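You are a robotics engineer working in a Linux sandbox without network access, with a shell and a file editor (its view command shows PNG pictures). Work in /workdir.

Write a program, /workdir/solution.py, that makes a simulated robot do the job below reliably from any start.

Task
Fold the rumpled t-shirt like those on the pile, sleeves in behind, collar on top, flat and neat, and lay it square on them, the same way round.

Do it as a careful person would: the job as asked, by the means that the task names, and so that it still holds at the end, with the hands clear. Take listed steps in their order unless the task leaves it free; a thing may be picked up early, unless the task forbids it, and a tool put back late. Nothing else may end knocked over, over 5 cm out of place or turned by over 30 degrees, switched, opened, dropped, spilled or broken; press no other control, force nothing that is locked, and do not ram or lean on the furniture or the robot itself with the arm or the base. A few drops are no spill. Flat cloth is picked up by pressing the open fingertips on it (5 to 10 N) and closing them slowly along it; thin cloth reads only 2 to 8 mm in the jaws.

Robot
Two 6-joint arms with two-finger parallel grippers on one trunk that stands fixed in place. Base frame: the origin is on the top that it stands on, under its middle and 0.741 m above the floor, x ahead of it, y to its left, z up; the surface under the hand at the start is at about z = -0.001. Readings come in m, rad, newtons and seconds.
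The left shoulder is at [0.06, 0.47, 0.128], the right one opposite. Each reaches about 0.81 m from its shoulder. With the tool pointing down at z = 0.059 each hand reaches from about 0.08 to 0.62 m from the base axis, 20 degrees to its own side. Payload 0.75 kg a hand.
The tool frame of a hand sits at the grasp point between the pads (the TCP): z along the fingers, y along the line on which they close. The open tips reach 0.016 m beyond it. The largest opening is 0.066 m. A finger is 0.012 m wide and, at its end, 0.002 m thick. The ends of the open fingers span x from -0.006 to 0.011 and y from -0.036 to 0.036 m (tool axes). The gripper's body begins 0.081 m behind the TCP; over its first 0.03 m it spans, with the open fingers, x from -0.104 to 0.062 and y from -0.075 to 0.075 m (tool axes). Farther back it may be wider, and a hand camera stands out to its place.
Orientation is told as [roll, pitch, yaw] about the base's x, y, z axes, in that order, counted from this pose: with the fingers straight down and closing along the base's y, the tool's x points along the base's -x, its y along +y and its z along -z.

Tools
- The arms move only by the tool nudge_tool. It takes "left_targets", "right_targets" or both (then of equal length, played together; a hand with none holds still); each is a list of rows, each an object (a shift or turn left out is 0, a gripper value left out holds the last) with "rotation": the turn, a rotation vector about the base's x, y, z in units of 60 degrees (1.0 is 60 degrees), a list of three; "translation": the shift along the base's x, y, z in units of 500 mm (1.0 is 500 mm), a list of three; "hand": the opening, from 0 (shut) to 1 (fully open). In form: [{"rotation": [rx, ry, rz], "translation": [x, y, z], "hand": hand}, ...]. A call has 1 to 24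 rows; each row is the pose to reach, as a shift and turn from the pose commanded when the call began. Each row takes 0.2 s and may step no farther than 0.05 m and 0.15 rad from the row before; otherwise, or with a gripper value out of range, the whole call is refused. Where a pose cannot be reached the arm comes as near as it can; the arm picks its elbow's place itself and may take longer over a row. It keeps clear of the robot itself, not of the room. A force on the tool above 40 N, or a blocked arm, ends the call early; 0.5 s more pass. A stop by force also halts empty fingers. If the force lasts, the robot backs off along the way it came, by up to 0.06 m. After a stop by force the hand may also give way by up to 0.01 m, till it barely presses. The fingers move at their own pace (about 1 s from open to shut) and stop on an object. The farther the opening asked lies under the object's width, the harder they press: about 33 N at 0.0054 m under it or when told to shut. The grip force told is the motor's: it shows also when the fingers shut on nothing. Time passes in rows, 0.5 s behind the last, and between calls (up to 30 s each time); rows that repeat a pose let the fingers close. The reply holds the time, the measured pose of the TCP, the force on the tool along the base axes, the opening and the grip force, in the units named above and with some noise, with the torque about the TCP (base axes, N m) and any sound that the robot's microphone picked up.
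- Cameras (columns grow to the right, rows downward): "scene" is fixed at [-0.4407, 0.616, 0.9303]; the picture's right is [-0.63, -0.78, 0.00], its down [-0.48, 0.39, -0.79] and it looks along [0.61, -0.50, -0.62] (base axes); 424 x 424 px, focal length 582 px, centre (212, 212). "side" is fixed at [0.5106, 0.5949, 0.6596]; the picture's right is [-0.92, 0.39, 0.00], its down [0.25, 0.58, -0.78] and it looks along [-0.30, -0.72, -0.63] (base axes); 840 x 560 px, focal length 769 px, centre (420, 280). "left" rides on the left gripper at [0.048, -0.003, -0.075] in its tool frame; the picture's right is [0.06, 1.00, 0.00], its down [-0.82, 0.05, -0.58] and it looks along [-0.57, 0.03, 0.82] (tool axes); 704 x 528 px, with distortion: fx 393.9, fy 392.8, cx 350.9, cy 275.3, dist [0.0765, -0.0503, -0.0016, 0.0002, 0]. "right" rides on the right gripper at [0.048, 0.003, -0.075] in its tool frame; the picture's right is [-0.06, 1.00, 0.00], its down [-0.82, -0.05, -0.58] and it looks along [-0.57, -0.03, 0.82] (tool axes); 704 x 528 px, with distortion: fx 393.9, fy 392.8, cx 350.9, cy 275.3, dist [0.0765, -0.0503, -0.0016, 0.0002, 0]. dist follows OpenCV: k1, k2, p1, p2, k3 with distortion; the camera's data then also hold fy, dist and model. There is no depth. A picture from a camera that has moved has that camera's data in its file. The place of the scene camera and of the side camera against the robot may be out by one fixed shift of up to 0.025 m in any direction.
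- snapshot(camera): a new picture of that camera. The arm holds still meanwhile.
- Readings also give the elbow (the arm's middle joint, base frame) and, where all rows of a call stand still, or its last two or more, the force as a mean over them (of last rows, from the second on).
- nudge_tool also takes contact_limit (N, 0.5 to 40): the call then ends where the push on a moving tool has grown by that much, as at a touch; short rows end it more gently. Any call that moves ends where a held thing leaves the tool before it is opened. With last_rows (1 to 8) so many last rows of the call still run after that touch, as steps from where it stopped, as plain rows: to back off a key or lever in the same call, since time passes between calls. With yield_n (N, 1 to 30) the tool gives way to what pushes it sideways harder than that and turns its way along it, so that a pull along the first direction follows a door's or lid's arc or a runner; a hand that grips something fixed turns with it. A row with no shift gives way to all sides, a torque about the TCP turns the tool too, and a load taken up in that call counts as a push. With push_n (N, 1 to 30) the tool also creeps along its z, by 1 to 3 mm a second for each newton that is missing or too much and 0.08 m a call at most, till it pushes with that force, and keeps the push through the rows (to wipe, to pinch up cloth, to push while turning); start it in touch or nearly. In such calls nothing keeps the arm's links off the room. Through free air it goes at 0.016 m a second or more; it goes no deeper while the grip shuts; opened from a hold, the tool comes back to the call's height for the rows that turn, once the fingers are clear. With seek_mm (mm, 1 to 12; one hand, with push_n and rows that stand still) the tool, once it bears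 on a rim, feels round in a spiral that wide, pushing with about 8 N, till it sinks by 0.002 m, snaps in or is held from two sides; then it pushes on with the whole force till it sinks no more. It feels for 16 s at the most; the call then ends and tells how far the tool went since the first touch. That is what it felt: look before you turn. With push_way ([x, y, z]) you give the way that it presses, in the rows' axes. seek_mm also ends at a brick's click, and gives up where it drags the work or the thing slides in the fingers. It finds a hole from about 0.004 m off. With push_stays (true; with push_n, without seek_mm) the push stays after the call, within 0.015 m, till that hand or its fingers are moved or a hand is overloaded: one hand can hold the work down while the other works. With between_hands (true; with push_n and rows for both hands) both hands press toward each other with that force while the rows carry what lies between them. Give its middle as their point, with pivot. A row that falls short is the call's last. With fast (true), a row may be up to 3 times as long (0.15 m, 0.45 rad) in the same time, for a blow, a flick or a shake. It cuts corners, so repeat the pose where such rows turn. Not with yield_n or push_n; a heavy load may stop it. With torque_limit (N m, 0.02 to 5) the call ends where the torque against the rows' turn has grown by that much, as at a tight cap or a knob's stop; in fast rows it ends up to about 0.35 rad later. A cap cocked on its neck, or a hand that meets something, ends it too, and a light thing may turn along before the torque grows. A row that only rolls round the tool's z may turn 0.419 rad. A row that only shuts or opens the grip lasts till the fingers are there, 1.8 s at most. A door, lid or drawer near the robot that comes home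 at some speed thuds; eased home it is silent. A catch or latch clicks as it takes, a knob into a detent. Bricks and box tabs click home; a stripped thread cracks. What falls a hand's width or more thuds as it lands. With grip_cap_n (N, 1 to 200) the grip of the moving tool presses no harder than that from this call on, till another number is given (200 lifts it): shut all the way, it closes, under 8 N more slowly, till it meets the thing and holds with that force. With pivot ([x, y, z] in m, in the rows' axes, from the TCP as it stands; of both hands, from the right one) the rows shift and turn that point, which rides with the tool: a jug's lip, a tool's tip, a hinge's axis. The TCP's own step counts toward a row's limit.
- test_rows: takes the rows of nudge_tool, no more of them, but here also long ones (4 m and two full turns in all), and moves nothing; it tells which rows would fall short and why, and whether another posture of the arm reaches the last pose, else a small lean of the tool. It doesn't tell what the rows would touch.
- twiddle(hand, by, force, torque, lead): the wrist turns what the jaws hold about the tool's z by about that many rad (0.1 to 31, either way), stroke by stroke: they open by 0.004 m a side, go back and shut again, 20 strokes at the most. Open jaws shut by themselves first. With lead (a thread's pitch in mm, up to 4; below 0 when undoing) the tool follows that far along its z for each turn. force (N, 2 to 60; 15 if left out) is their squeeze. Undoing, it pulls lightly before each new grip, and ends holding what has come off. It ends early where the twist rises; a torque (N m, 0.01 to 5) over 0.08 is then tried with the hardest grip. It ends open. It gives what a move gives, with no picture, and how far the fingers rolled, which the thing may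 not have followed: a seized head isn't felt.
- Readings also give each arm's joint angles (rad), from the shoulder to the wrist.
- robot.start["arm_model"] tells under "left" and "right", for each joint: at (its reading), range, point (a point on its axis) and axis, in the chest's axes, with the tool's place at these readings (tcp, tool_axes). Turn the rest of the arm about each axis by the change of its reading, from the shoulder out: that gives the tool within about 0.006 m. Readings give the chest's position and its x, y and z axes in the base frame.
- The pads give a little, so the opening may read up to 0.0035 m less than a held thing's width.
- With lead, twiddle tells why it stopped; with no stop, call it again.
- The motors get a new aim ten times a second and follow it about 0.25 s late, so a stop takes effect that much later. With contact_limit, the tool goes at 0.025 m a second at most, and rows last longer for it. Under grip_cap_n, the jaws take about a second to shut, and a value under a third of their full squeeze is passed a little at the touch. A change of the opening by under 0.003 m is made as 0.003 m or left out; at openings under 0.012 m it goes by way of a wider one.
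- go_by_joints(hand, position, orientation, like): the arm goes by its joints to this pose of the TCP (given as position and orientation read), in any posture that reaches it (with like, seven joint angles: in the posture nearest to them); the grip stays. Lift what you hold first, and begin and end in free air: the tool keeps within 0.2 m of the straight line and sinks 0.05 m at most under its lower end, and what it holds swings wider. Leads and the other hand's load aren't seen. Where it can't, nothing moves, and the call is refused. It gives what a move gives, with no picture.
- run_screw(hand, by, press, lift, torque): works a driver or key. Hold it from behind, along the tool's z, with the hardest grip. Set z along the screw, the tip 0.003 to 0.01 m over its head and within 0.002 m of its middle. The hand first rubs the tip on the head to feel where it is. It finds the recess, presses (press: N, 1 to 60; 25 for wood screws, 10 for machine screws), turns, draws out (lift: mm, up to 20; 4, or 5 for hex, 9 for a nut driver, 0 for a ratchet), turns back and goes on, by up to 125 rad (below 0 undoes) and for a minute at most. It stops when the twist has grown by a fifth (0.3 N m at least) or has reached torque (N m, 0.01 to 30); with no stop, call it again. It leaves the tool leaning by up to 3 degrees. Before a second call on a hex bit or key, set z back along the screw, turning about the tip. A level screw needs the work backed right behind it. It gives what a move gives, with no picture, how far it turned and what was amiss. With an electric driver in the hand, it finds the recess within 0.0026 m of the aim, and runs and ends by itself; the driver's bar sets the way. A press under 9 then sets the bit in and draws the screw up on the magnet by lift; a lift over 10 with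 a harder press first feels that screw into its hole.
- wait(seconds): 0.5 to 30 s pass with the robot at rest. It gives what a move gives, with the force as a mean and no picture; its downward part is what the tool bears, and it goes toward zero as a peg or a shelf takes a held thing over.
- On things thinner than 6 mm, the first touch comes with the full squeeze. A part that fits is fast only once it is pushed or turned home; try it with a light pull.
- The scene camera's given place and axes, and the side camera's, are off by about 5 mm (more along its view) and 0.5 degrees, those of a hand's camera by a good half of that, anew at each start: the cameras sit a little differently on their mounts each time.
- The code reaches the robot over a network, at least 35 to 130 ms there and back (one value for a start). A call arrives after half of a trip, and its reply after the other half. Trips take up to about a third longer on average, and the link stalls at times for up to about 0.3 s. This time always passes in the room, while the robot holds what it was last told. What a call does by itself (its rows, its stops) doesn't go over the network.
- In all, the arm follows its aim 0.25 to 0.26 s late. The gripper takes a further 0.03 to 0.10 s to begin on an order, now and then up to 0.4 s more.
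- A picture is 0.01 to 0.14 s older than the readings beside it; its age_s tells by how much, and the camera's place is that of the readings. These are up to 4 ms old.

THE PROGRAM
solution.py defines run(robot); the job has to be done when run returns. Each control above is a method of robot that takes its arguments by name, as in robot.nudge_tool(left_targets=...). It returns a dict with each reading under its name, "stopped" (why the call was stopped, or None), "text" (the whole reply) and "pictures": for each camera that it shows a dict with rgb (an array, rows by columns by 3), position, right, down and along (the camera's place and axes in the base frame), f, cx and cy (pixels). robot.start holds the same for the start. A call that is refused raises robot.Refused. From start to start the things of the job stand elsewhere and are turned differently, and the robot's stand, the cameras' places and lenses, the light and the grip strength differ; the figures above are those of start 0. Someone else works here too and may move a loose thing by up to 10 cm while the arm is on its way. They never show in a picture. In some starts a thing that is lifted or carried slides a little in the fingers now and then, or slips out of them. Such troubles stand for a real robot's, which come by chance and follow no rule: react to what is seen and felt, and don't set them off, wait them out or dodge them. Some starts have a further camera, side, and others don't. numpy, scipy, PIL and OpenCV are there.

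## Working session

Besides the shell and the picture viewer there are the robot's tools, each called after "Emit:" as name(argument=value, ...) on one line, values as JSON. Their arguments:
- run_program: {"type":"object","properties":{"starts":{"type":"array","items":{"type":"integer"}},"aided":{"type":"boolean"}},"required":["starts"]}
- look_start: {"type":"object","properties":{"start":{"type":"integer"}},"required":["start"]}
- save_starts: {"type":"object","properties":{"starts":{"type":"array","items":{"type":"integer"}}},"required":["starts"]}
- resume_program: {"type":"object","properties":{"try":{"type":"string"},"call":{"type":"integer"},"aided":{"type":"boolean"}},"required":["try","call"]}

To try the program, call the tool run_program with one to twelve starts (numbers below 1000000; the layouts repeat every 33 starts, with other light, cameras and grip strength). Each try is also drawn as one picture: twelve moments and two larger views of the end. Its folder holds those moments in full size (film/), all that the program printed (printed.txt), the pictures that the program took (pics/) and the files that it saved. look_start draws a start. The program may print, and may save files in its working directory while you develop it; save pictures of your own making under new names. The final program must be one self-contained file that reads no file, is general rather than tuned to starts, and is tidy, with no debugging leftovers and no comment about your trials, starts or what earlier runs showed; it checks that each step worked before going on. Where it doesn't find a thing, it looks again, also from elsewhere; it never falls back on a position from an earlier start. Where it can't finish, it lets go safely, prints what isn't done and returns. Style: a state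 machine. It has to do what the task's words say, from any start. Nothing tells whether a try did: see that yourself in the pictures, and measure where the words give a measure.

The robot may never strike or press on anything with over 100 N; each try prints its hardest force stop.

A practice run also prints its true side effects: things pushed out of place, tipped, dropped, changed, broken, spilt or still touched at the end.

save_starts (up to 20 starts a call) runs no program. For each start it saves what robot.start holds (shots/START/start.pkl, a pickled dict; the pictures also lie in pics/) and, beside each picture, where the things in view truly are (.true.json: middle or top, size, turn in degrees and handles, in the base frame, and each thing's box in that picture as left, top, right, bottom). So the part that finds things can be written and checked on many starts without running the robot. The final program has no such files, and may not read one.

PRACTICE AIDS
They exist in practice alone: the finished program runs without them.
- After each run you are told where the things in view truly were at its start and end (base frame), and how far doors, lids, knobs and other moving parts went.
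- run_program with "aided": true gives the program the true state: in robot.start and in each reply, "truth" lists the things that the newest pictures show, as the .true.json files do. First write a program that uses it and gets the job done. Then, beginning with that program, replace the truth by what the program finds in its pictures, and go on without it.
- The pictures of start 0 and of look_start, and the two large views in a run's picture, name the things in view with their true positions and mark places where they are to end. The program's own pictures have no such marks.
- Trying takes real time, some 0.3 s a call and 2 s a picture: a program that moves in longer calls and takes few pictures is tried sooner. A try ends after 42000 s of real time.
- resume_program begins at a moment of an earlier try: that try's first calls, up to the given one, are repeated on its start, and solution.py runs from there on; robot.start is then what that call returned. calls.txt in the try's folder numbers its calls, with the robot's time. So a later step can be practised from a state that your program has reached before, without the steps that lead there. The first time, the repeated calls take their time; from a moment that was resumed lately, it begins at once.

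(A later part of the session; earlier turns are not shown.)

```bash
cd /workdir && cat src/d_hands.py src/g_place.py src/h_tracks.py
```

```text
# ---------------------------------------------------------------- pinching and carrying

HOVER = 0.075
NEARLY_TOUCHING = 0.008
PRESS = 5
THINNEST_GRIP = 0.0008
SAG = 0.022
# The hand may lean from the attitude asked for: a lattice of further splay and tilt.
LEANS = 0.2 * np.array([[i + j / 2, j * 0.866] for i in range(-12, 13) for j in range(-12, 13)])
LEANS = np.array(sorted(LEANS[norm(LEANS) < 1.9], key=norm))
NEXT_LEANS = norm(LEANS[:, None] - LEANS).argsort(1)[:, :7]
PINCH_LEANS = (LEANS[:, 1] == 0) & (norm(LEANS) < 0.85)


class Hold:
    """A pinch and the way that it is carried.

    `track` has rows of the fingertips' x, y and height over the table, of their turn about the vertical,
    of their tilt, which swings them towards the heading `inward`, and of their splay, which swings them to the
    right of it. Its first row is the pinch. The fingers close along `inward` turned by `twist`.
    `stiffness` tells how much splay and tilt matter on the way, `cost` how much worse this hold is than others."""

    def __init__(self, inward, track, twist=0.0, cost=0.0, opening=0.03, stiffness=(0.02, 0.02)):
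        self.inward, self.twist, self.cost, self.opening, self.stiffness = inward, twist, cost, opening, stiffness
        self.track = np.pad(np.asarray(track, float), ((0, 0), (0, 6 - len(track[0]))))


def twisted(inward, track, slack=1.0, opening=0.03):
    """The choice of holds whose fingers close up to `slack` off the heading `inward`."""
    return [Hold(inward, track, twist, 0.5 * abs(twist), opening) for twist in slack * np.linspace(-1, 1, 5)]


def crowding(gap):
    return (np.maximum(0.025 - gap, 0) / 0.02) ** 2


def postures(arm, tips, axes, room):
    """For fingertips and tool axes: the joints, the arm's spheres, and the strain, infinite where impossible."""
    rise = 0.0085 * abs(axes[..., 2, 0]) + SAG * norm(tips[..., :2] - arm.shoulder[:2]) ** 2
    q, reached = arm.solve(tips - axes @ [0.0025, 0, TIP] + rise[..., None] * UP, axes)
    reached &= norm(tips[..., :2]) > POST_FOOT + 0.015
    spheres, strain = np.zeros(reached.shape + (len(ARM_RADII), 3), np.float32), np.full(reached.shape, np.inf)
    spheres[reached] = arm.spheres(q[reached])
    gap = room.gap_to(spheres[reached])
    stretched = (np.maximum([0.78, 0.4] - q[reached][:, [2, 4]], 0) / 0.25) ** 2
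    strain[reached] = np.where(gap > 0, crowding(gap) + stretched.sum(1), np.inf)
    return q, spheres, strain


class Reach:
    """One arm's way of doing a hold, with the hand rolled by a given angle."""

    def __init__(self, arm, hold, roll, room):
        self.arm, self.hold, self.room = arm, hold, room
        track = np.vstack([hold.track[:1], hold.track])
        track[:2, 2] += [HOVER, NEARLY_TOUCHING + hold.opening / 2 * abs(np.sin(track[0, 4]))]
        track[:, 2] += PLATE_HEIGHT * (room.off_plates(track[:, :2]) < 0.015)
        self.tips = track[:, :3] + room.table * UP
        self.angles, self.roll = track[:, 3:] + [hold.inward, 0, 0], roll
        self.leaning = np.array([(0, 0), (2, 2)] + [hold.stiffness] * (len(track) - 3) + [(0.7, 1)]) @ LEANS.T ** 2
        strain = self.lattice(slice(2), PINCH_LEANS)[2].max(0) + self.leaning[1, PINCH_LEANS]
        self.pinch_cost = hold.cost + strain.min()
        self.choices = None

    def postures(self, tips, angles, leans):
        turn, tilt, splay = np.moveaxis(angles, -1, 0)
        axes = tool_axes(turn, tilt + leans[..., 1]) @ rot_z(-self.hold.twist) @ rot_x(splay + leans[..., 0])
        return postures(self.arm, tips, axes @ rot_z(self.roll), self.room)

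    def lattice(self, rows, leans):
        return self.postures(self.tips[rows, None], self.angles[rows, None], LEANS[leans])

    def route(self, other=None):
        """Choose a lean for each row, clear of the other arm's spheres if given. Returns the cost."""
        self.choices = self.choices or self.lattice(slice(None), slice(None))
        q, spheres, strain = self.choices
        cost = 0.3 * strain + self.leaning
        if other is not None:
            rows, leans = np.nonzero(np.isfinite(cost))
            cost[rows, leans] += 0.3 * crowding(gap_between(spheres[rows, leans], other[rows]) - 0.005)
        total, steps = np.where(PINCH_LEANS, cost[0] + cost[1] + 0.7 * strain[1], np.inf), []
        for row in range(2, len(cost)):
            jump = abs(q[row, :, None] - q[row - 1, NEXT_LEANS]).max(-1)
            options = total[NEXT_LEANS] + np.where(jump < 1.0, 0.3 * jump ** 2, np.inf)
            steps.append(NEXT_LEANS[np.arange(len(LEANS)), options.argmin(1)])
            total = options.min(1) + cost[row]
        self.cost = self.hold.cost + total.min()
        picks = [total.argmin()]
        for step in steps[::-1]:
            picks.insert(0, step[picks[0]])
        rough = LEANS[picks[:1] + picks]
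        for width in (2.0, 1.0, 0.1):
            leans = ndimage.gaussian_filter1d(rough, width, axis=0, mode="nearest")
            leans[:2] = rough[:2]
            self.leans = leans  #DEV
            self.joints, self.spheres, smooth = self.postures(self.tips, self.angles, leans)
            if smooth.max() < strain[np.arange(1, len(cost)), picks].max() + 0.4:
                break
        return self.cost


def reaches(arm, holds, room):
    """An arm's ways of doing one of some holds, the best first."""
    ways = [Reach(arm, hold, roll, room) for hold in holds for roll in (np.pi / 2, -np.pi / 2)]
    return sorted((reach for reach in ways if reach.pinch_cost < np.inf), key=lambda reach: reach.pinch_cost)


def best_route(ways, other=None):
    best = None
    for reach in ways:
        if best is not None and reach.pinch_cost + 0.5 * (best.cost - best.pinch_cost) > best.cost + 0.01:
            break
        if reach.route(other) < (np.inf if best is None else best.cost):
            best = reach
    return best


class Hands(Mover):
    """Pinches cloth and carries it along planned tracks."""

    misses = 0

    def plan(self, choices):
        """Reaches for one arm or for both, given each one's choice of holds; None if there are none."""
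        ways = [reaches(arm, holds, self.room) for arm, holds in choices.items()]
        if not all(ways):
            return None
        if len(ways) == 1:
            reach = best_route(ways[0])
            return reach and [reach]
        ways.sort(key=lambda found: -found[0].pinch_cost)
        last = best_route(ways[0])
        for turn in (1, 0, 1, 0):
            reach = last and best_route(ways[turn], last.spheres)
            if reach and gap_between(reach.spheres, last.spheres).min() > (0.012 if turn else 0.002):
                return [reach, last]
            last = reach
        return None

    def hover(self, plan):
        self.rest([arm for arm in self.arms if arm not in [reach.arm for reach in plan]])
        opening = plan[0].hold.opening + 0.01 * min(self.misses, 2)
        self.travel({r.arm: r.joints[0] for r in plan}, hand=opening / FULL_OPENING)

    def pinch(self, plan):
        """Press the fingertips on the cloth, more firmly after a miss, and shut them. Tells whether every hand has cloth."""
        arms = [reach.arm for reach in plan]
        self.play({r.arm: [(r.joints[0] + f * (r.joints[1] - r.joints[0]), r.arm.hand) for f in (0.45, 0.75, 0.9, 1)]
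                   for r in plan})
        self.play({r.arm: [(r.joints[1], r.arm.hand)] * 7 for r in plan},
                  push_n=PRESS + 2 * min(self.misses, 2), push_way=[0, 0, -1])
        DEV.shots(self, arms)  #DEV
        self.play({arm: [(arm.joints, 0.0)] for arm in arms})
        # Jaws that meet a thick bunch squeeze only gently, till they are shut a second time from nearly closed.
        weak = [arm for arm in arms if self.reply[arm.name + "_finger_force"] < 13 and self.opening(arm) < 0.0055]
        for hand in (0.09, 0.0) if weak else ():
            self.play({arm: [(arm.joints, hand)] for arm in weak})
        DEV.log('pinch', len(weak), [self.opening(arm) for arm in arms])  #DEV
        self.misses = 0 if self.holding(arms) else self.misses + 1
        return not self.misses

    def holding(self, arms):
        return all(self.opening(arm) > THINNEST_GRIP for arm in arms)

    def carry(self, plan):
        """Follow the tracks. Tells whether the cloth is still held at their end."""
        arrived = self.play({r.arm: [(q, 0.0) for q in r.joints[2:]] for r in plan})
        return arrived and self.holding([r.arm for r in plan])

    def let_go(self, arms, opening=0.02):
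        hand = opening / FULL_OPENING
        paths = {}
        for arm in arms:
            place, axes = arm.pose
            paths[arm] = [(arm.joints, hand)]
            for back, rise in ((0.02, 0.0), (0.04, 0.005), (0.05, 0.04)):
                q = arm.inverse(place + rise * UP - back * axes[:, 2], axes)
                clear = q is not None and self.room.clearance(arm, q) > -0.005
                paths[arm].append((q if clear else paths[arm][-1][0], hand))
        self.play(paths)


def effort(plan):
    return np.inf if plan is None else sum(reach.cost for reach in plan)


def spaced(corners, step=0.04):
    """Rows along a polyline of tracks' states."""
    corners = np.asarray(corners, float)
    rows = [corners[0]]
    for a, b in zip(corners, corners[1:]):
        count = int(np.ceil(max(norm((b - a)[:3]) / step, norm((b - a)[3:]) / 0.14, 0.1)))
        rows += [a + k / count * (b - a) for k in range(1, count + 1)]
    return np.array(rows)


# ---------------------------------------------------------------- where to work

MAP_HEIGHTS = (0.01, 0.15, 0.3, 0.45, 0.55)
HOPELESS = 12.0


class ReachMap:
    """How hard it is for an arm to bring its fingertips to each place."""

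    def __init__(self, arm, room):
        self.grid = Grid(*WORK_AREA, 0.02)
        tips = np.array([at(self.grid.points(), room.table + z) for z in MAP_HEIGHTS]).reshape(-1, 3)
        facing = rot_z(arm.bearing(tips))
        weight = np.where(tips[:, 2] < 0.1, 1.5, 0.1)
        cost = np.full(len(tips), HOPELESS)
        hopeful = (norm(tips - arm.shoulder) < FULL_REACH + HAND + TIP) & (norm((tips - arm.shoulder)[:, :2]) > 0.15)
        for lean in 1.3 * LEANS[norm(LEANS) < 1.4]:
            for yaw in (0.0, np.pi / 2, -np.pi / 2):
                k = np.flatnonzero(hopeful & (cost > weight * norm(lean) ** 2 + 0.03))
                attitude = rot(at(lean, 0)) @ tool_axes(yaw)
                k = k[norm(tips[k] - (HAND + TIP) * facing[k] @ attitude[:, 2] - arm.shoulder) < FULL_REACH]
                strain = postures(arm, tips[k], facing[k] @ attitude, room)[2]
                cost[k] = np.minimum(cost[k], strain + weight[k] * norm(lean) ** 2)
        self.cost = cost.reshape((-1,) + self.grid.shape)

    def __call__(self, xy, height=0.0):
        return self.grid.sample(self.cost[abs(np.subtract(MAP_HEIGHTS, height)).argmin()], xy)


def shortfall(gap, wanted, scale):
    return (np.maximum(wanted - gap, 0) / scale) ** 2


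class Sites:
    """Rates places to lay the shirt. A site's origin is where the hands let go; the cloth trails along its `up`.

    `side` is 1 where the left hand works on the left as seen along `up`, else -1."""

    def __init__(self, arms, room):
        self.room = room
        self.maps = {arm.side: ReachMap(arm, room) for arm in arms}
        self.grid = Grid(*WORK_AREA, 0.005)
        xy = self.grid.points()
        edge, plate, pile = room.on_table(xy), room.off_plates(xy), room.pile.outside(xy)
        self.beyond = shortfall(edge, 0.02, 0.035)
        self.uneven = (shortfall(pile, 0.035, 0.025) + 0.15 * (plate < 0) + shortfall(room.off_turrets(xy), 0.025, 0.03)
                       + shortfall(norm(xy) - POST_FOOT, 0.025, 0.014) + shortfall(room.free(xy), 0.1, 0.25) * (edge > 0))
        self.cramped = shortfall(edge, 0.035, 0.025) + shortfall(plate, 0.025, 0.025) + shortfall(pile, 0.05, 0.03)
        spots = Grid((-0.3, -0.6), (0.66, 0.6), 0.015).points().reshape(-1, 2)
        spots = spots[room.free(spots) > 0]
        ups = way(np.radians(np.arange(0, 360, 7.5)))
        frames = Frame(np.repeat(spots, len(ups), 0), np.tile(ups, (len(spots), 1)))
        self.frames = frames[room.free(frames(0, 0.13)) > 0.02]

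    def ground(self, outline, frames, overhang=1.0):
        """How badly a shape, given by half its outline, would lie; `overhang` weighs the table's edge."""
        points = [(s * u, v) for u, v in spaced(outline, 0.05) for s in np.linspace(-1, 1, 3 + int(u / 0.03))]
        layer = self.uneven + overhang * self.beyond
        bumps = np.array([self.grid.sample(layer, frames(u, v)) for u, v in points])
        return 0.5 * bumps.max(0) + 3 * bumps.mean(0)

    def leeway(self, outline, direction, wanted):
        """How far an outline can slide in a direction before it comes too near to anything."""
        steps = np.linspace(0, wanted, 18)
        bumps = self.grid.sample(self.uneven + self.beyond, outline + steps[:, None, None] * direction)
        blocked = (bumps > np.maximum(bumps[0] + 0.1, 0.7)).any(1)
        return steps[blocked.argmax() - 1]

    def pinch(self, xy, hand):
        return self.maps[hand](xy) + self.grid.sample(self.cramped, xy)

    def pinch_two(self, left, right):
        return self.pinch(left, 1) + self.pinch(right, -1) + self.crossing(left, right)

    @staticmethod
    def crossing(left, right):
        """Tells against hands that have changed sides, or have the post in front of them."""
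        apart = left - right
        passing = right[..., 0] - right[..., 1] * apart[..., 0] / np.maximum(apart[..., 1], 0.01)
        behind = (left[..., 1] > 0) & (right[..., 1] < 0) & (passing < 0)
        return shortfall(apart[..., 1] + 0.6 * abs(apart[..., 0]), 0.14, 0.08) + HOPELESS * behind

    def stroke(self, frames, half_width, drop, side):
        cost = 0
        for v, z in ((drop + 0.04, drop + 0.05), (drop / 2, 0.6 * drop), (0, 0)):
            left, right = frames(side * half_width, v), frames(-side * half_width, v)
            cost += self.maps[1](left, z) + self.maps[-1](right, z) + self.crossing(left, right)
        return cost

    def shortlist(self, cost):
        best = np.argsort(cost)[:12000]
        return self.frames[best], cost[best]

    @staticmethod
    def best(frames, cost, count=5):
        """The best sites that differ from each other, with their costs."""
        found = []
        for _ in range(count):
            k = cost.argmin()
            found.append((frames[k], cost[k]))
            alike = norm(frames.origin - frames.origin[k]) + 0.15 * norm(frames.up - frames.up[k]) < 0.04
            cost = np.where(alike, np.inf, cost)
        return found

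    @lru_cache(None)
    def for_strip(self, hand, next_hand):
        """Sites for the shirt held by one corner in `hand`, where `next_hand` is to take that corner."""
        frames = self.frames
        cost = sum(self.maps[hand](frames(0, v), z) for v, z in ((0.56, 0.55), (0.3, 0.35), (0, 0)))
        for u, v in ((0.06, 0.44), (-0.08, 0.46)):
            cost += 0.5 * self.pinch_two(*(frames.origin, frames(u, v))[::next_hand])
        frames, cost = self.shortlist(cost)
        cost += self.ground([(0.02, 0), (0.06, 0.15), (0.1, 0.35), (0.1, 0.48)], frames)
        return self.best(frames, cost + 0.5 * self.ground([(0.06, 0.52), (0.03, 0.56)], frames))

    @lru_cache(None)
    def for_spread(self, side):
        """Sites for the shirt held by two far corners, where its waist is to be pinched next."""
        frames = self.frames
        cost = self.stroke(frames, SPAN / 2, SLEEVE[1], side)
        cost += self.pinch_two(*(frames(s * side * HEM[0], SLEEVE[1] - WAIST) for s in (1, -1)))
        frames, cost = self.shortlist(cost)
        cost += self.ground([(0.235, -0.005), (0.19, 0.07), (0.16, 0.07), (0.16, 0.17)], frames)
        return self.best(frames, cost + self.ground([(0.16, 0.2), (0.16, 0.33)], frames, overhang=0.03))

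    @lru_cache(None)
    def for_folding(self, side):
        """Sites for the shirt held by its waist, to be folded there."""
        frames = self.frames
        cost = self.stroke(frames, HEM[0], PACKET_LENGTH, side)
        for u, v in ((SPAN / 2, SLEEVE[1] - WAIST), (0.07, 0.015)):
            cost += self.pinch_two(frames(side * u, v), frames(-side * u, v))
        frames, cost = self.shortlist(cost)
        shape = [(0.16, -0.005), (0.16, 0.05), (0.235, 0.115), (0.16, 0.16), (0.16, 0.2), (0.05, 0.225)]
        return self.best(frames, cost + self.ground(shape, frames), 10)


# ---------------------------------------------------------------- the moves

# Laying hanging cloth: the hands' share of their way, and their height as a share of the cloth's length.
LAYING = np.array([(0.0, 1.0), (0.25, 0.87), (0.55, 0.64), (0.8, 0.37), (0.94, 0.14), (1.0, 0.0)])
HEADROOM = 0.06
LOW = 0.022
SETTLING_ROWS = 4
FLARE = 0.25
# The sleeves are laid this much towards the waist, which narrows the shoulders; they widen again in the air.
TAPER = 0.016


def stroke(drop, drag, tilt):
    """Rows of distance from the site, height and tilt that lay cloth down taut."""
    share, height = LAYING.T
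    rows = np.c_[(drop + drag) * (1 - share), LOW + (drop - LOW) * height, tilt * share]
    return np.vstack([[drop + drag + 0.03, drop + HEADROOM, 0]] * SETTLING_ROWS + [rows])


def swing_of(line):
    """The angle of the line from the right hand to the left one, zero when the hands are side by side."""
    return wrap(heading(line) - np.pi / 2)


def both_tracks(states, step=0.04):
    """The left and the right hand's track for states of their middle's x, y, height, swing, tilt and width."""
    rows = spaced(states, step)
    middle, (height, swing, tilt, width) = rows[:, :2], rows[:, 2:].T
    return [np.c_[middle + s * width[:, None] / 2 * across(way(swing)), height, swing - swing[0], tilt, 0 * tilt]
            for s in (1, -1)]


def clear_of_post(xy, bow):
    """A spot near `xy` from where hanging cloth passes in front of the post."""
    return np.array([max(xy[0], 0.14) + bow, xy[1]])


def hanging(corner, centre, site, bow):
    """Lift the shirt by one corner, and lay it as a strip."""
    turn = wrap(heading(site.up) - heading(corner.inward))
    rows = stroke(DIAGONAL - 0.01, 0.04, 0.5)
    track = [(*corner.grip, 0, 0, 0), (*(0.7 * corner.grip + 0.3 * centre), 0.15, 0, 0),
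             (*clear_of_post(centre, bow), rows[0, 1] - 0.01, turn, 0)]
    track += [(*site(0, v), z, turn, tilt) for v, z, tilt in rows]
    return twisted(heading(corner.inward), spaced(track))


def lifting(grips, centre, site, side, width, rows, bow, tilt=0.0):
    """Tracks that lift the shirt by the left and the right hand's grip, and lay it by the rows of a stroke."""
    middle, line = grips.mean(0), grips[0] - grips[1]
    first, last = swing_of(line), swing_of(side * across(site.up))
    above = clear_of_post((middle + centre) / 2, bow)
    states = [(*middle, 0, first, tilt, norm(line)), (*(0.7 * middle + 0.3 * above), 0.13, first, 0, norm(line)),
              (*above, rows[0, 1], 0.7 * first + 0.3 * last, 0, width)]
    return both_tracks(states + [(*site(0, v), z, last, slant, width) for v, z, slant in rows])


def spreading(corners, width, centre, site, side, bow):
    """Stretch the shirt between two corners, and lay it."""
    grips = np.array([corner.grip for corner in corners])
    rows = stroke(np.interp(width, [0.3, 0.42], [0.43, 0.325]), 0.02, 0.3)
    holds = []
    for corner, track, other in zip(corners, lifting(grips, centre, site, side, width, rows, bow), grips[::-1]):
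        risen = np.minimum(np.maximum.accumulate(track[:, 2]) / 0.25, 1)
        track[:, 3] += risen * wrap(heading(other - corner.grip) - heading(corner.inward))
        holds.append(twisted(heading(corner.inward), track))
    return holds


def halving(grips, tilt, site, side, bow):
    """Lift the shirt by both ends of its waist, and lay it doubled, the collar's half below."""
    line = grips[0] - grips[1]
    rows = stroke(PACKET_LENGTH, 0.015, -0.8)
    tracks = lifting(grips, grips.mean(0), site, side, max(norm(line), 0.293), rows, bow, tilt)
    return [twisted(heading(side * across(line)), track, 0.4, 0.042) for track in tracks]


def tugging(corner, shift):
    """Slide the shirt along the table by one sleeve, which draws both sleeves out straight."""
    turn = wrap(heading(-shift) - heading(corner.inward))
    track = [(*(corner.grip + share * shift), z, part * turn, part * 0.3)
             for share, z, part in ((0, 0, 0), (0.15, 0.013, 0.3), (0.5, 0.013, 1), (1, 0.01, 1))]
    return twisted(heading(corner.inward), spaced(track, 0.015), 0.6)


def side_folding(fold, side, crease, layers):
    """Swing one side over by its sleeve, about the line that is `crease` from the middle."""
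    u, v = fold.frame.local(fold.sleeve(side).grip)
    radius, low = side * u - crease, 0.025 + 0.005 * layers
    slant = ((FLAT_SLEEVE[1] - v) / 2 - TAPER) / 2
    track = [(*fold.frame(u, v), 0, 0, 0)] + [
        (*fold.frame(u - side * share * radius, v + share * slant), max(height * radius, low), 0, tilt)
        for share, height, tilt in ((0.28, 0.45, -0.07), (0.7, 0.82, -0.2), (1.2, 0.85, -0.4), (1.7, 0.5, -0.58), (2, 0, -0.65))]
    return twisted(heading(-side * across(fold.frame.up)), spaced(track, 0.03), 0.4)


def stacking(start, size, pile, side, bow, short):
    """Lift the packet by the corners of its fold, and lay it on the pile with its other face up.

    The hands stay `short` of the pile's collar by so much, for the sake of the farther arm."""
    (width, length), inset = size, 0.015
    goal = Frame(pile.centre - (length / 2 - 0.006 + short / 4) * pile.up, pile.up)
    first, last = swing_of(side * across(start.up)), swing_of(-side * across(goal.up))
    apart, taut, top = width - 2 * inset, width - 2 * inset + 0.012, length + 0.015
    lift = ((inset, 0, 0.3), (0.05, 0.09, 0.3), (0.12, 0.16, 0.15), (0.18, 0.2, 0), (0.18, 0.26, 0))
    share, height = LAYING.T
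    lay = np.c_[inset + (length - 0.005 - 0.75 * short) * (1 - share), 0.065 + (top - 0.065) * height, -share]
    lay = np.vstack([[lay[0, 0], top + 0.025, 0]] * (SETTLING_ROWS + 3) + [lay])
    states = [(*start(0, v), z, first, slant, apart) for v, z, slant in lift]
    states.append((*clear_of_post((start(0, 0.18) + goal(0, length)) / 2, bow), 0.28, (first + last) / 2, 0, taut))
    aside = 0.4 * short * np.sign(-pile.centre[1] * pile.up[0])
    states += [(*goal(aside * v / length, v), z, last, min(slant, -20 * short), taut) for v, z, slant in lay]

    def hold(track, sign, slant, splay):
        # The packet hangs as wide as it lay if the fingers keep nearly their angle to its edges.
        risen = np.minimum(np.maximum.accumulate(track[:, 2]) / 0.2, 1)
        more = np.c_[np.zeros((len(track), 3)), slant * risen, 0 * risen, splay + (1 - risen) * (FLARE - slant)]
        return Hold(heading(start.up) - sign * slant, track + sign * more, cost=0.5 * abs(slant - 0.8),
                    opening=0.044, stiffness=(0.3, 0.08))

    return [[hold(track, sign, slant, splay) for slant in (0.4, 0.8, 1.1) for splay in (0.55, 0.9, 1.25)]
            for track, sign in zip(both_tracks(states, 0.035), (side, -side))]
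```

```bash
cd /workdir && cat src/e_look.py src/f_shirt.py
```

```text
# ---------------------------------------------------------------- looking

# Camera place, spot faced and heading of the picture's top, for the left arm; mirrored for the right.
OVERVIEW = (((0.25, 0.25, 0.50), (0.22, 0.20), -2.1), ((0.12, 0.20, 0.48), (0.00, 0.20), -2.27),
            ((0.33, 0.17, 0.48), (0.40, 0.15), -1.57), ((0.27, 0.25, 0.47), (0.40, 0.22), -0.17))
WORK_AREA = ((-0.45, -0.7), (0.8, 0.7))
EYE_HEIGHT = 0.44


class Eyes(Hands):
    """Takes and joins the hand cameras' pictures."""

    def overview(self):
        views = []
        for eye, spot, top in OVERVIEW:
            self.travel({arm: eye_joints(arm, np.multiply(eye, [1, arm.side, 1]), at(spot, 0) * [1, arm.side, 1],
                                         top * arm.side) for arm in self.arms})
            views += [self.snapshot(arm) for arm in self.arms]
        self.rest(self.arms)
        return views

    def views_of(self, arm, wishes):
        """Pictures for rows of (spot, camera height, turn of the picture)."""
        self.rest([self.other(arm)])
        views = []
        for xy, height, turn in wishes:
            q = self.vantage(arm, xy, height, turn * arm.side)
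            if q is not None:
                self.travel({arm: q})
                views.append(self.snapshot(arm))
        return views

    def views_over(self, spots, axis, height):
        """Pictures from above some spots, each by the nearer arm, with their free middle along the heading `axis`."""
        views = []
        for arm in self.arms:
            wishes = [(xy, height, wrap(2 * (axis - arm.bearing(xy)) + arm.side) / 2 * arm.side - 0.5)
                      for xy in spots if (xy[1] > 0) == (arm is self.left)]
            if wishes:
                views += self.views_of(arm, wishes)
        return views

    def find_shirt(self):
        """The two ends of the cloth, from pictures of the whole table."""
        self.rest(self.arms)
        return Sight(self.overview(), self.room).ends()

    def look(self, ends, height):
        """The shirt as it lies about two spots, with more pictures where a part of it is hidden."""
        axis = heading(ends[1] - ends[0])
        spots = [end + s * 0.06 * across(way(axis)) for end, order in zip(ends, (1, -1)) for s in (order, -order)]
        views = self.views_over(spots, axis, EYE_HEIGHT)
        sight = Sight(views, self.room, height)
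        for turn in (1.0, -1.0, 0.5):
            if norm(sight.centre - np.mean(ends, 0)) > 0.07:
                spots = ends = sight.ends()
            elif len(sight.unseen) > 25:
                spots = [sight.unseen[norm(sight.unseen - np.median(sight.unseen, 0)).argmin()]]
            else:
                break
            views += self.views_over(spots, axis + turn, EYE_HEIGHT)
            sight = Sight(views, self.room, height)
        self.rest(self.arms)
        return sight

    def still_lies(self, sight, reach):
        """Whether the cloth under a hovering hand lies as it was seen."""
        spot = reach.hold.track[0, :2]
        grid = Grid(spot - 0.07, spot + 0.07, 0.002)
        now = Mosaic([self.snapshot(reach.arm)], grid, self.room.table + sight.height, self.room.pile)
        before = sight.grid.sample(sight.mosaic.red.astype(np.float32), grid.points()) > 0.5
        changed = grow(now.seen & (now.red != before), -5)
        DEV.hover(now, before, changed)  #DEV
        return changed.sum() * grid.step ** 2 < 4e-4

    def look_at_pile(self):
        pile = self.room.pile
        spots = [Frame(pile.centre, pile.up)(u, v) for u, v in ((0.05, 0.07), (-0.05, 0.07), (-0.05, -0.07), (0.05, -0.07))]
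        views = self.views_over(spots, heading(pile.up), 0.4)
        self.rest(self.arms)
        return views

    def map_room(self, views):
        mosaic = Mosaic(views, Grid(*WORK_AREA, 0.004), self.room.table)
        edges = find_edges(mosaic)
        self.room.edges = [(normal, offset) for normal, offset, _ in edges]
        self.room.walls = [(normal, offset) for normal, offset, wall in edges if wall]
        points = mosaic.grid.points()
        return points[grow(mosaic.red, -2) & (self.room.on_table(points) > 0) & (abs(points[..., 1]) < 0.55)]

    def survey(self):
        """Find the table and the pile, and calibrate the arms on what lies there."""
        self.rest(self.arms)
        views = self.overview()
        cloth = self.map_room(views)
        if len(cloth) < 500:
            raise Trouble("no shirts are to be seen")
        middles = cloth[[cloth[:, 1].argmax(), cloth[:, 1].argmin()]]
        for _ in range(10):
            nearest = norm(cloth[:, None] - middles).argmin(1)
            middles = np.array([cloth[nearest == k].mean(0) for k in (0, 1)])
        for arm, (own, far) in zip(self.arms, (middles, middles[::-1])):
            views += self.views_of(arm, [(own, 0.3, -2.0), (far, 0.4, -0.7), (far, 0.36, 1.0),
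                                         (own, 0.4, 0.6), (own, 0.3, 2.0)])
        calibrate(self.arms, views, [])
        touches = []
        for arm in self.arms[::-1]:
            self.rest([self.other(arm)])
            spots = Grid((-0.2, -0.3), (0.4, 0.3), 0.02).points().reshape(-1, 2)
            spots = spots[(abs(norm(spots - arm.shoulder[:2]) - 0.4) < 0.16) & (self.room.free(spots) > 0.04)]
            bare = np.array([norm(cloth[::5] - spot).min() for spot in spots])
            for spot in spots[np.argsort(0.1 * norm(spots - [0.27, 0]) - np.minimum(bare, 0.07))]:
                q = arm.inverse(at(spot, 0.02), tool_axes(arm.bearing(spot)))
                if q is not None and self.room.clearance(arm, q) > 0.03:
                    touches.append((arm, self.touch_table(arm, spot)))
                    break
        self.rest(self.arms)
        self.room.table = calibrate(self.arms, views, touches)[0]
        self.map_room(views)
        self.room.pile = find_pile(views, self.room.table + PILE_HEIGHT)
        return views


# ---------------------------------------------------------------- the shirt

# Half the outline of the flat shirt: across from its middle line, and up from the hem.
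HEM, ARMPIT, CUFF, SLEEVE, SHOULDER, NECK, COLLAR = HALF_OUTLINE = np.array(
    [(0.157, 0), (0.161, 0.252), (0.192, 0.25), (0.232, 0.32), (0.135, 0.384), (0.06, 0.416), (0.05, 0.428)])
OUTLINE = np.vstack([HALF_OUTLINE, HALF_OUTLINE[::-1] * [-1, 1]])
# The print on its front: the lettering, then the number above it.
PRINT = np.array([(-0.05, 0.24), (-0.05, 0.21), (0.05, 0.21), (0.05, 0.24), (0.02, 0.245), (0.02, 0.33), (-0.02, 0.33), (-0.02, 0.245)])
LETTERS_FOOT = 0.219
WAIST = 0.2
FLAT_SLEEVE = (0.247, 0.12)
SPAN = 0.444
DIAGONAL = 0.5
PACKET_WIDTH, PACKET_LENGTH = 0.163, 0.225


class Corner:
    """A convex corner of an outline: its tip, the way into the cloth, and its angle in degrees."""

    def __init__(self, tip, inward, angle):
        self.tip, self.inward, self.angle = tip, inward, angle

    @property
    def grip(self):
        return self.tip + np.interp(self.angle, [60, 130], [0.013, 0.008]) * self.inward


class Sight:
    """The shirt's silhouette from above."""

    def __init__(self, views, room, height=0.005):
        self.views, self.height = views, height
        grid = Grid(*WORK_AREA, 0.006)
        for step in (0.002, None):
            self.grid, points = grid, grid.points()
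            self.mosaic = mosaic = Mosaic(views, grid, room.table + height, room.pile)
            red = mosaic.red & (room.on_table(points) > -0.03) & (abs(points[..., 1]) < 0.66)
            self.mask = ndimage.binary_fill_holes(self.largest(grow(grow(red, 0.007 / grid.step), -0.007 / grid.step)))
            grid = step and Grid(points[self.mask].min(0) - 0.07, points[self.mask].max(0) + 0.07, step)
        green, blue = (cv2.GaussianBlur(mosaic.colour[..., k], (0, 0), 1.0) for k in (1, 2))
        whitish = ~mosaic.red & (green > 0.55) & grow(grow(self.mask, 14), -15)
        self.printed = whitish & (blue > np.where(grow(self.mask, -2), 1.0, 1.025) * green)
        self.mask = ndimage.binary_fill_holes(grow(grow(self.mask | self.printed, 3), -3))
        low = self.mask & (mosaic.red_in_all | grow(self.printed, 8))
        low = ndimage.binary_fill_holes(grow(grow(low, 4), -4)) | grow(self.mask, -14)
        self.mask = self.largest(grow(grow(self.mask & low, -1), 1))
        self.unseen = points[grow(self.mask, 7) & ~mosaic.seen & (room.free(points) > 0.025)
                             & (room.pile.outside(points) > 0.045)]
        self.cloth = points[self.mask]
        self.area, self.centre = len(self.cloth) * self.grid.step ** 2, self.cloth.mean(0)
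        self.print_area = self.printed.sum() * self.grid.step ** 2
        self.outline = outline_of(self.mask, self.grid)
        self.corners = [c for c in self.find_corners() if room.on_table(c.tip) > 0.012
                        and room.pile.outside(c.tip) > 0.025 and mosaic.seen[norm(points - c.tip) < 0.008].all()]

    def largest(self, mask):
        found = blobs(mask)
        if not found or found[0].sum() * self.grid.step ** 2 < 0.002:
            raise Trouble("the shirt is not to be seen")
        return found[0]

    def ends(self):
        """The middles of the cloth's two halves along its length."""
        spread, axes = np.linalg.eigh(np.cov(self.cloth.T))
        return [self.centre + s * np.sqrt(spread[1]) * axes[:, 1] for s in (1, -1)]

    def find_corners(self):
        angles = 0
        for radius in (0.02, 0.04):
            window = disc(radius / self.grid.step).astype(np.float32)
            share = cv2.filter2D(self.mask.astype(np.float32), -1, window / window.sum())
            angles += 180 * self.grid.sample(share, self.outline)
        corners = []
        for k in np.argsort(angles):
            peak = angles[k] <= angles[norm(self.outline - self.outline[k]) < 0.022].min()
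            if peak and angles[k] < 160 and all(norm(c.tip - self.outline[k]) > 0.022 for c in corners):
                corners.append(self.corner_at(self.outline[k], angles[k]))
        return corners

    def corner_at(self, tip, angle=90):
        return Corner(tip, unit(self.cloth[norm(self.cloth - tip) < 0.035].mean(0) - tip), angle)

    def corner_near(self, place, radius):
        near = [c for c in self.corners if norm(c.tip - place) < radius]
        return min(near, key=lambda c: norm(c.tip - place) + 0.0003 * c.angle, default=None)

    def flap_bend(self, corner):
        """How crooked the edge from a corner to the next is, if they are as far apart as a sleeve is long."""
        line = np.roll(self.outline, -norm(self.outline - corner.tip).argmin(), 0) - corner.tip
        bends = [0.02]
        for other in self.corners:
            edge = other.tip - corner.tip
            end = norm(line - edge).argmin()
            if 0.07 < norm(edge) < 0.105 and end < len(line) / 2 and other.angle < 145:
                # The corners of a short flap read blunt, as the rest of the cloth lies close behind them.
                bends.append(abs(line[:end] @ across(unit(edge))).max()
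                             + 0.0003 * sum(max(120 - c.angle, 0) for c in (corner, other)))
        return min(bends)

    def farthest(self, direction, near, radius):
        """The outline's farthest point in a direction, within a circle; None if it has none there."""
        points = self.outline[norm(self.outline - near) < radius]
        return points[(points @ direction).argmax()] if len(points) else None


class Match:
    """The place of a flat shirt that best explains a silhouette with parts folded away."""

    STEP = 0.004

    def __init__(self, sight):
        grid = Grid(sight.centre - 0.5, sight.centre + 0.5, self.STEP)
        mask, printed = (sight.grid.sample(layer.astype(np.float32), grid.points()) for layer in (sight.mask, sight.printed))
        window = Grid((-0.36, -0.36), (0.36, 0.36), self.STEP)

        def attempt(angle):
            frame = Frame(-0.21 * way(angle), way(angle))
            inside, depth = window.polygon(frame(*OUTLINE.T)), 0
            for sign, region in ((1, inside), (-1, ~inside)):
                depth += sign * self.STEP * cv2.distanceTransform(region.astype(np.uint8), cv2.DIST_L2, 3)
            worth = np.interp(depth, [-0.03, -0.012, 0, 0.012, 0.04], [0, 0.5, 3.0, 3.0, 2.0]).astype(np.float32)
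            lettering = grow(window.polygon(frame(*PRINT.T)), 2).astype(np.float32)
            score = (cv2.matchTemplate(mask, worth, cv2.TM_CCORR) - 2 * mask.sum()
                     + 6 * (cv2.matchTemplate(printed, lettering, cv2.TM_CCORR) - 0.7 * printed.sum()))
            best = np.unravel_index(score.argmax(), score.shape)
            return score.max() * self.STEP ** 2, Frame(frame.origin + grid.place(best) - window.high, frame.up)

        tries = [attempt(angle) for angle in np.radians(np.arange(0, 360, 6))]
        rough = heading(max(tries, key=lambda t: t[0])[1].up)
        self.score, self.frame = max((attempt(rough + d) for d in np.radians(np.arange(-4, 5))), key=lambda t: t[0])
        self.lead = self.score - max(score for score, frame in tries if frame.up @ self.frame.up < 0.85)
        model = grid.polygon(self.frame(*OUTLINE.T))
        self.cover, self.spill = mask[model].mean(), mask[~grow(model, 3)].sum() / mask.sum()
        self.face_up = printed[grow(grid.polygon(self.frame(*PRINT[:4].T)), 2)].sum() * self.STEP ** 2 > 2e-4
        self.align(sight.grid.points()[sight.printed])
        self.sleeves = [self.sleeve(sight, s) for s in (1, -1)]
        self.waist = [self.waist_grip(sight, s) for s in (1, -1)]

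    def align(self, printed):
        """Slide the frame along the shirt to suit the lettering, if all of that shows."""
        u, v = self.frame.local(printed).T
        letters = (abs(abs(u) - 0.042) < 0.018) & (abs(v - LETTERS_FOOT - 0.008) < 0.035)
        if letters.sum() > 80 and np.ptp(u[letters]) > 0.085:
            self.frame = Frame(self.frame(0, np.percentile(v[letters], 5) - LETTERS_FOOT), self.frame.up)

    def sleeve(self, sight, side):
        """A sleeve's tip if it lies open, else None."""
        place, outward = self.frame(*SLEEVE * (side, 1)), unit(self.frame(side, 0.3) - self.frame.origin)
        tip = sight.farthest(outward, place, 0.07)
        return sight.corner_at(tip) if tip is not None and abs((tip - place) @ outward) < 0.045 else None

    def waist_grip(self, sight, side):
        """Where to pinch the waist if the side's edge runs straight there, else None."""
        u, v = self.frame.local(sight.outline).T
        edge = (abs(v - WAIST + 0.005) < 0.03) & (abs(side * u - ARMPIT[0]) < 0.014)
        if edge.any() and np.ptp(v[edge]) > 0.05:
            return self.frame(np.median(u[edge]) - side * 0.012, WAIST)
        return None


class Folded:
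    """The shirt doubled over its waist: the frame stands on the middle of that fold and points to the collar."""

    def __init__(self, sight, roughly_up):
        self.sight, line = sight, sight.outline

        def edge(up):
            return line[line @ up < np.percentile(line @ up, 3) + 0.005]

        up = max(way(heading(roughly_up) + np.radians(np.arange(-40, 41))), key=lambda up: np.ptp(edge(up) @ across(up)))
        frame = Frame(edge(up).mean(0), up)
        for _ in range(2):
            u, v = frame.local(line).T
            beside = u[(v > 0.012) & (v < 0.034)]
            ends = np.array([np.percentile(beside[s * (beside - beside.mean()) >= 0], 50 - 30 * s) for s in (1, -1)])
            along = (v < 0.025) & (abs(u - ends.mean()) < 0.45 * np.ptp(ends))
            slope, offset = np.polyfit(u[along] - ends.mean(), v[along], 1)
            frame = Frame(frame(ends.mean(), offset), unit(frame.up - slope * across(frame.up)))
        self.frame, self.width = frame, np.ptp(ends)
        self.u, self.v = frame.local(line).T
        self.length = np.percentile(self.v, 98)

    def length_at(self, u):
        near = abs(self.u - u) < 0.008
        return self.v[near].max() if near.any() else 0.0

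    def edge_at(self, side, v):
        near = abs(self.v - v) < 0.008
        return (side * self.u[near]).max() if near.any() else 0.0

    def sleeve(self, side):
        """The outermost corner on one side, about where the sleeve's tip belongs."""
        astray = np.maximum(abs(self.v - FLAT_SLEEVE[1]) - 0.015, 0)
        return self.sight.corner_at(self.sight.outline[np.argmax(side * self.u - 0.4 * astray)])

    def slack(self, side):
        """How far a sleeve's tip is from lying straight out."""
        u, v = self.frame.local(self.sleeve(side).tip)
        return max(FLAT_SLEEVE[0] - side * u, 0.5 * abs(v - FLAT_SLEEVE[1]))
```

Emit:
run_program(starts=[5,6,8,10,12,15,19,25,26,29,31,2], aided=true)

```text
start 5: the program ran to its end; ended at 740 s after 445 calls; force stops 0; side effects: none; picture: runs/058_start5/film.png
truly, at the start (base frame, m): red t-shirt middle [0.167, 0.139, 0.014], its own corners (two of the hem, then the upper outer ends) [[0.112, 0.137, -0.004], [0.174, 0.142, -0.006], [0.173, 0.069, -0.006], [0.173, 0.262, -0.006]], the middle of its top edge [0.223, 0.153, -0.006], 22% lying open; folded red t-shirt middle [0.17, -0.195, 0.024], turned -88.0 degrees; folded red t-shirt middle [0.182, -0.187, 0.003], turned -90.0 degrees
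truly, at the end (base frame, m): red t-shirt middle [0.314, 0.238, 0.004], its own corners (two of the hem, then the upper outer ends) [[0.303, 0.136, 0.02], [0.224, 0.019, -0.001], [0.235, 0.089, -0.003], [0.412, 0.472, 0.002]], the middle of its top edge [0.253, 0.333, -0.006], 46% lying open; folded red t-shirt middle [0.17, -0.195, 0.024], turned -88.0 degrees; folded red t-shirt middle [0.182, -0.187, 0.003], turned -90.0 degrees
Not done

start 6: the program ran to its end; ended at 508 s after 272 calls; force stops 0; side effects: none; picture: runs/058_start6/film.png
truly, at the start (base frame, m): red t-shirt middle [0.157, 0.155, 0.021], its own corners (two of the hem, then the upper outer ends) [[0.104, 0.136, 0.002], [0.161, 0.16, 0.001], [0.184, 0.09, 0.0], [0.123, 0.273, 0.001]], the middle of its top edge [0.206, 0.186, 0.001], 22% lying open; folded red t-shirt middle [0.105, -0.216, 0.03], turned -88.0 degrees; folded red t-shirt middle [0.118, -0.207, 0.009], turned -90.0 degrees
truly, at the end (base frame, m): red t-shirt middle [0.078, -0.216, 0.056], its own corners (two of the hem, then the upper outer ends) [[0.16, -0.186, 0.047], [0.18, -0.252, 0.051], [0.071, -0.27, 0.045], [0.058, -0.209, 0.042]], the middle of its top edge [0.194, -0.216, 0.051], 27% lying open; folded red t-shirt middle [0.105, -0.216, 0.03], turned -88.0 degrees; folded red t-shirt middle [0.118, -0.207, 0.009], turned -90.0 degrees

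start 8: the program ran to its end; ended at 486 s after 253 calls; force stops 0; side effects: none; picture: runs/058_start8/film.png
truly, at the start (base frame, m): red t-shirt middle [0.175, 0.022, 0.018], its own corners (two of the hem, then the upper outer ends) [[0.119, 0.021, -0.001], [0.181, 0.026, -0.002], [0.18, -0.048, -0.003], [0.18, 0.145, -0.002]], the middle of its top edge [0.231, 0.036, -0.002], 22% lying open; folded red t-shirt middle [0.075, -0.239, 0.027], turned -107.0 degrees; folded red t-shirt middle [0.085, -0.242, 0.006], turned -110.0 degrees
truly, at the end (base frame, m): red t-shirt middle [0.049, -0.221, 0.051], its own corners (two of the hem, then the upper outer ends) [[0.131, -0.206, 0.039], [0.124, -0.284, 0.048], [0.032, -0.263, 0.046], [0.076, -0.204, 0.042]], the middle of its top edge [0.165, -0.245, 0.046], 28% lying open; folded red t-shirt middle [0.075, -0.239, 0.027], turned -107.0 degrees; folded red t-shirt middle [0.085, -0.242, 0.006], turned -110.0 degrees

start 10: the program ran to its end; ended at 742 s after 405 calls; force stops 0; side effects: none; picture: runs/058_start10/film.png
truly, at the start (base frame, m): red t-shirt middle [0.188, 0.238, 0.015], its own corners (two of the hem, then the upper outer ends) [[0.138, 0.214, -0.004], [0.192, 0.244, -0.005], [0.222, 0.177, -0.006], [0.142, 0.352, -0.005]], the middle of its top edge [0.233, 0.274, -0.005], 22% lying open; folded red t-shirt middle [0.206, -0.17, 0.024], turned -62.0 degrees; folded red t-shirt middle [0.211, -0.165, 0.003], turned -64.0 degrees
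truly, at the end (base frame, m): red t-shirt middle [0.186, -0.184, 0.05], its own corners (two of the hem, then the upper outer ends) [[0.229, -0.093, 0.036], [0.271, -0.193, 0.037], [0.189, -0.242, 0.04], [0.203, -0.139, 0.036]], the middle of its top edge [0.289, -0.136, 0.036], 29% lying open; folded red t-shirt middle [0.206, -0.17, 0.024], turned -62.0 degrees; folded red t-shirt middle [0.211, -0.165, 0.003], turned -64.0 degrees

start 12: the program ran to its end; ended at 520 s after 291 calls; force stops 0; side effects: none; picture: runs/058_start12/film.png
truly, at the start (base frame, m): red t-shirt middle [0.073, 0.207, 0.016], its own corners (two of the hem, then the upper outer ends) [[0.02, 0.192, -0.002], [0.078, 0.212, -0.004], [0.096, 0.14, -0.004], [0.048, 0.327, -0.004]], the middle of its top edge [0.124, 0.234, -0.004], 22% lying open; folded red t-shirt middle [0.246, -0.15, 0.026], turned -59.0 degrees; folded red t-shirt middle [0.252, -0.139, 0.005], turned -61.0 degrees
truly, at the end (base frame, m): red t-shirt middle [0.216, -0.164, 0.05], its own corners (two of the hem, then the upper outer ends) [[0.26, -0.089, 0.038], [0.309, -0.173, 0.051], [0.249, -0.225, 0.044], [0.175, -0.106, 0.037]], the middle of its top edge [0.324, -0.105, 0.038], 29% lying open; folded red t-shirt middle [0.246, -0.15, 0.026], turned -59.0 degrees; folded red t-shirt middle [0.252, -0.139, 0.005], turned -61.0 degrees

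start 15: the program ran to its end; ended at 404 s after 230 calls; force stops 0; side effects: none; picture: runs/058_start15/film.png
truly, at the start (base frame, m): red t-shirt middle [0.167, -0.22, 0.015], its own corners (two of the hem, then the upper outer ends) [[0.208, -0.182, -0.004], [0.165, -0.227, -0.005], [0.117, -0.171, -0.006], [0.245, -0.315, -0.006]], the middle of its top edge [0.135, -0.268, -0.005], 22% lying open; folded red t-shirt middle [0.297, 0.152, 0.024], turned 76.0 degrees; folded red t-shirt middle [0.288, 0.156, 0.003], turned 74.0 degrees
truly, at the end (base frame, m): red t-shirt middle [0.311, 0.15, 0.05], its own corners (two of the hem, then the upper outer ends) [[0.215, 0.151, 0.036], [0.224, 0.201, 0.036], [0.34, 0.176, 0.042], [0.329, 0.083, 0.035]], the middle of its top edge [0.193, 0.186, 0.048], 29% lying open; folded red t-shirt middle [0.297, 0.152, 0.024], turned 76.0 degrees; folded red t-shirt middle [0.288, 0.156, 0.003], turned 74.0 degrees

start 19: the program ran to its end; ended at 460 s after 248 calls; force stops 0; side effects: none; picture: runs/058_start19/film.png
truly, at the start (base frame, m): red t-shirt middle [0.109, -0.125, 0.012], its own corners (two of the hem, then the upper outer ends) [[0.16, -0.102, -0.007], [0.105, -0.131, -0.008], [0.077, -0.063, -0.009], [0.154, -0.24, -0.008]], the middle of its top edge [0.064, -0.16, -0.008], 22% lying open
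truly, at the end (base frame, m): red t-shirt middle [0.059, 0.245, 0.046], its own corners (two of the hem, then the upper outer ends) [[0.012, 0.132, 0.033], [-0.029, 0.251, 0.042], [0.044, 0.244, 0.039], [0.078, 0.221, 0.033]], the middle of its top edge [-0.044, 0.193, 0.034], 29% lying open; folded red t-shirt middle [0.046, 0.23, 0.021], turned 119.0 degrees; folded red t-shirt middle [0.039, 0.216, 0.0], turned 116.0 degrees

start 25: the program ran to its end; ended at 675 s after 392 calls; force stops 0; side effects: none; picture: runs/058_start25/film.png
truly, at the start (base frame, m): red t-shirt middle [0.12, -0.114, 0.019], its own corners (two of the hem, then the upper outer ends) [[0.171, -0.091, 0.001], [0.116, -0.119, -0.001], [0.089, -0.051, -0.001], [0.162, -0.229, -0.001]], the middle of its top edge [0.074, -0.148, -0.001], 22% lying open; folded red t-shirt middle [0.141, 0.171, 0.029], turned 75.0 degrees; folded red t-shirt middle [0.131, 0.175, 0.008], turned 72.0 degrees
truly, at the end (base frame, m): red t-shirt middle [0.158, 0.169, 0.056], its own corners (two of the hem, then the upper outer ends) [[0.056, 0.133, 0.048], [0.098, 0.224, 0.049], [0.179, 0.206, 0.04], [0.133, 0.115, 0.04]], the middle of its top edge [0.046, 0.207, 0.041], 28% lying open; folded red t-shirt middle [0.139, 0.173, 0.029], turned 75.0 degrees; folded red t-shirt middle [0.13, 0.176, 0.008], turned 72.0 degrees

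start 26: the program ran to its end; ended at 978 s after 505 calls; force stops 0; side effects: none; picture: runs/058_start26/film.png
truly, at the start (base frame, m): red t-shirt middle [0.206, -0.056, 0.02], its own corners (two of the hem, then the upper outer ends) [[0.158, -0.083, 0.002], [0.21, -0.049, 0.0], [0.244, -0.115, 0.0], [0.154, 0.056, 0.0]], the middle of its top edge [0.25, -0.017, 0.0], 22% lying open; folded red t-shirt middle [0.261, -0.314, 0.03], turned -117.0 degrees; folded red t-shirt middle [0.269, -0.311, 0.009], turned -120.0 degrees
truly, at the end (base frame, m): red t-shirt middle [0.274, 0.119, 0.004], its own corners (two of the hem, then the upper outer ends) [[0.181, 0.259, 0.022], [0.207, 0.05, 0.016], [0.259, -0.13, 0.006], [0.232, 0.355, 0.01]], the middle of its top edge [0.153, 0.111, 0.004], 56% lying open; folded red t-shirt middle [0.261, -0.323, 0.03], turned -116.0 degrees; folded red t-shirt middle [0.27, -0.318, 0.009], turned -119.0 degrees
Not done

start 29: the program ran to its end; ended at 606 s after 417 calls; force stops 0; side effects: none; picture: runs/058_start29/film.png
truly, at the start (base frame, m): red t-shirt middle [0.089, -0.139, 0.016], its own corners (two of the hem, then the upper outer ends) [[0.144, -0.133, -0.003], [0.083, -0.143, -0.004], [0.077, -0.07, -0.004], [0.095, -0.262, -0.004]], the middle of its top edge [0.035, -0.158, -0.004], 22% lying open; folded red t-shirt middle [0.186, 0.196, 0.026], turned 61.0 degrees; folded red t-shirt middle [0.177, 0.194, 0.005], turned 59.0 degrees
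truly, at the end (base frame, m): red t-shirt middle [0.21, -0.176, 0.0], its own corners (two of the hem, then the upper outer ends) [[0.275, -0.315, 0.016], [0.336, -0.052, 0.009], [0.251, 0.038, 0.001], [0.185, -0.369, -0.004]], the middle of its top edge [0.327, -0.194, -0.004], 55% lying open; folded red t-shirt middle [0.186, 0.196, 0.026], turned 61.0 degrees; folded red t-shirt middle [0.177, 0.194, 0.005], turned 59.0 degrees
Not done

start 31: the program ran to its end; ended at 398 s after 224 calls; force stops 0; side effects: none; picture: runs/058_start31/film.png
truly, at the start (base frame, m): red t-shirt middle [0.184, -0.171, 0.019], its own corners (two of the hem, then the upper outer ends) [[0.24, -0.166, 0.0], [0.179, -0.176, -0.001], [0.174, -0.102, -0.001], [0.188, -0.294, -0.001]], the middle of its top edge [0.129, -0.189, -0.001], 22% lying open; cleaner bottle middle [0.494, 0.831, 0.045], turned 83.0 degrees; suede brush middle [0.419, 0.87, 0.014], turned 173.0 degrees
truly, at the end (base frame, m): red t-shirt middle [0.347, 0.046, 0.054], its own corners (two of the hem, then the upper outer ends) [[0.268, -0.008, 0.041], [0.28, 0.122, 0.05], [0.322, 0.076, 0.04], [0.361, -0.015, 0.045]], the middle of its top edge [0.234, 0.048, 0.041], 28% lying open; folded red t-shirt middle [0.316, 0.055, 0.029], turned 84.0 degrees; folded red t-shirt middle [0.306, 0.053, 0.008], turned 82.0 degrees

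start 2: the program ran to its end; ended at 922 s after 476 calls; force stops 1, the hardest at 53 N; side effects: team shirt is still touched; picture: runs/058_start2/film.png
truly, at the start (base frame, m): red t-shirt middle [0.007, -0.163, 0.013], its own corners (two of the hem, then the upper outer ends) [[0.062, -0.164, -0.006], [0.0, -0.166, -0.007], [0.004, -0.093, -0.008], [-0.004, -0.286, -0.007]], the middle of its top edge [-0.05, -0.175, -0.007], 22% lying open; cleaner bottle middle [0.452, 0.783, 0.038], turned 75.0 degrees
truly, at the end (base frame, m): red t-shirt middle [0.344, 0.426, -0.035], its own corners (two of the hem, then the upper outer ends) [[0.377, 0.388, -0.007], [0.386, 0.45, -0.206], [0.295, 0.467, -0.172], [0.332, 0.236, -0.004]], the middle of its top edge [0.292, 0.433, -0.007], 26% lying open; folded red t-shirt middle [0.155, 0.151, 0.022], turned 60.0 degrees; folded red t-shirt middle [0.146, 0.153, 0.001], turned 58.0 degrees
Not done
```

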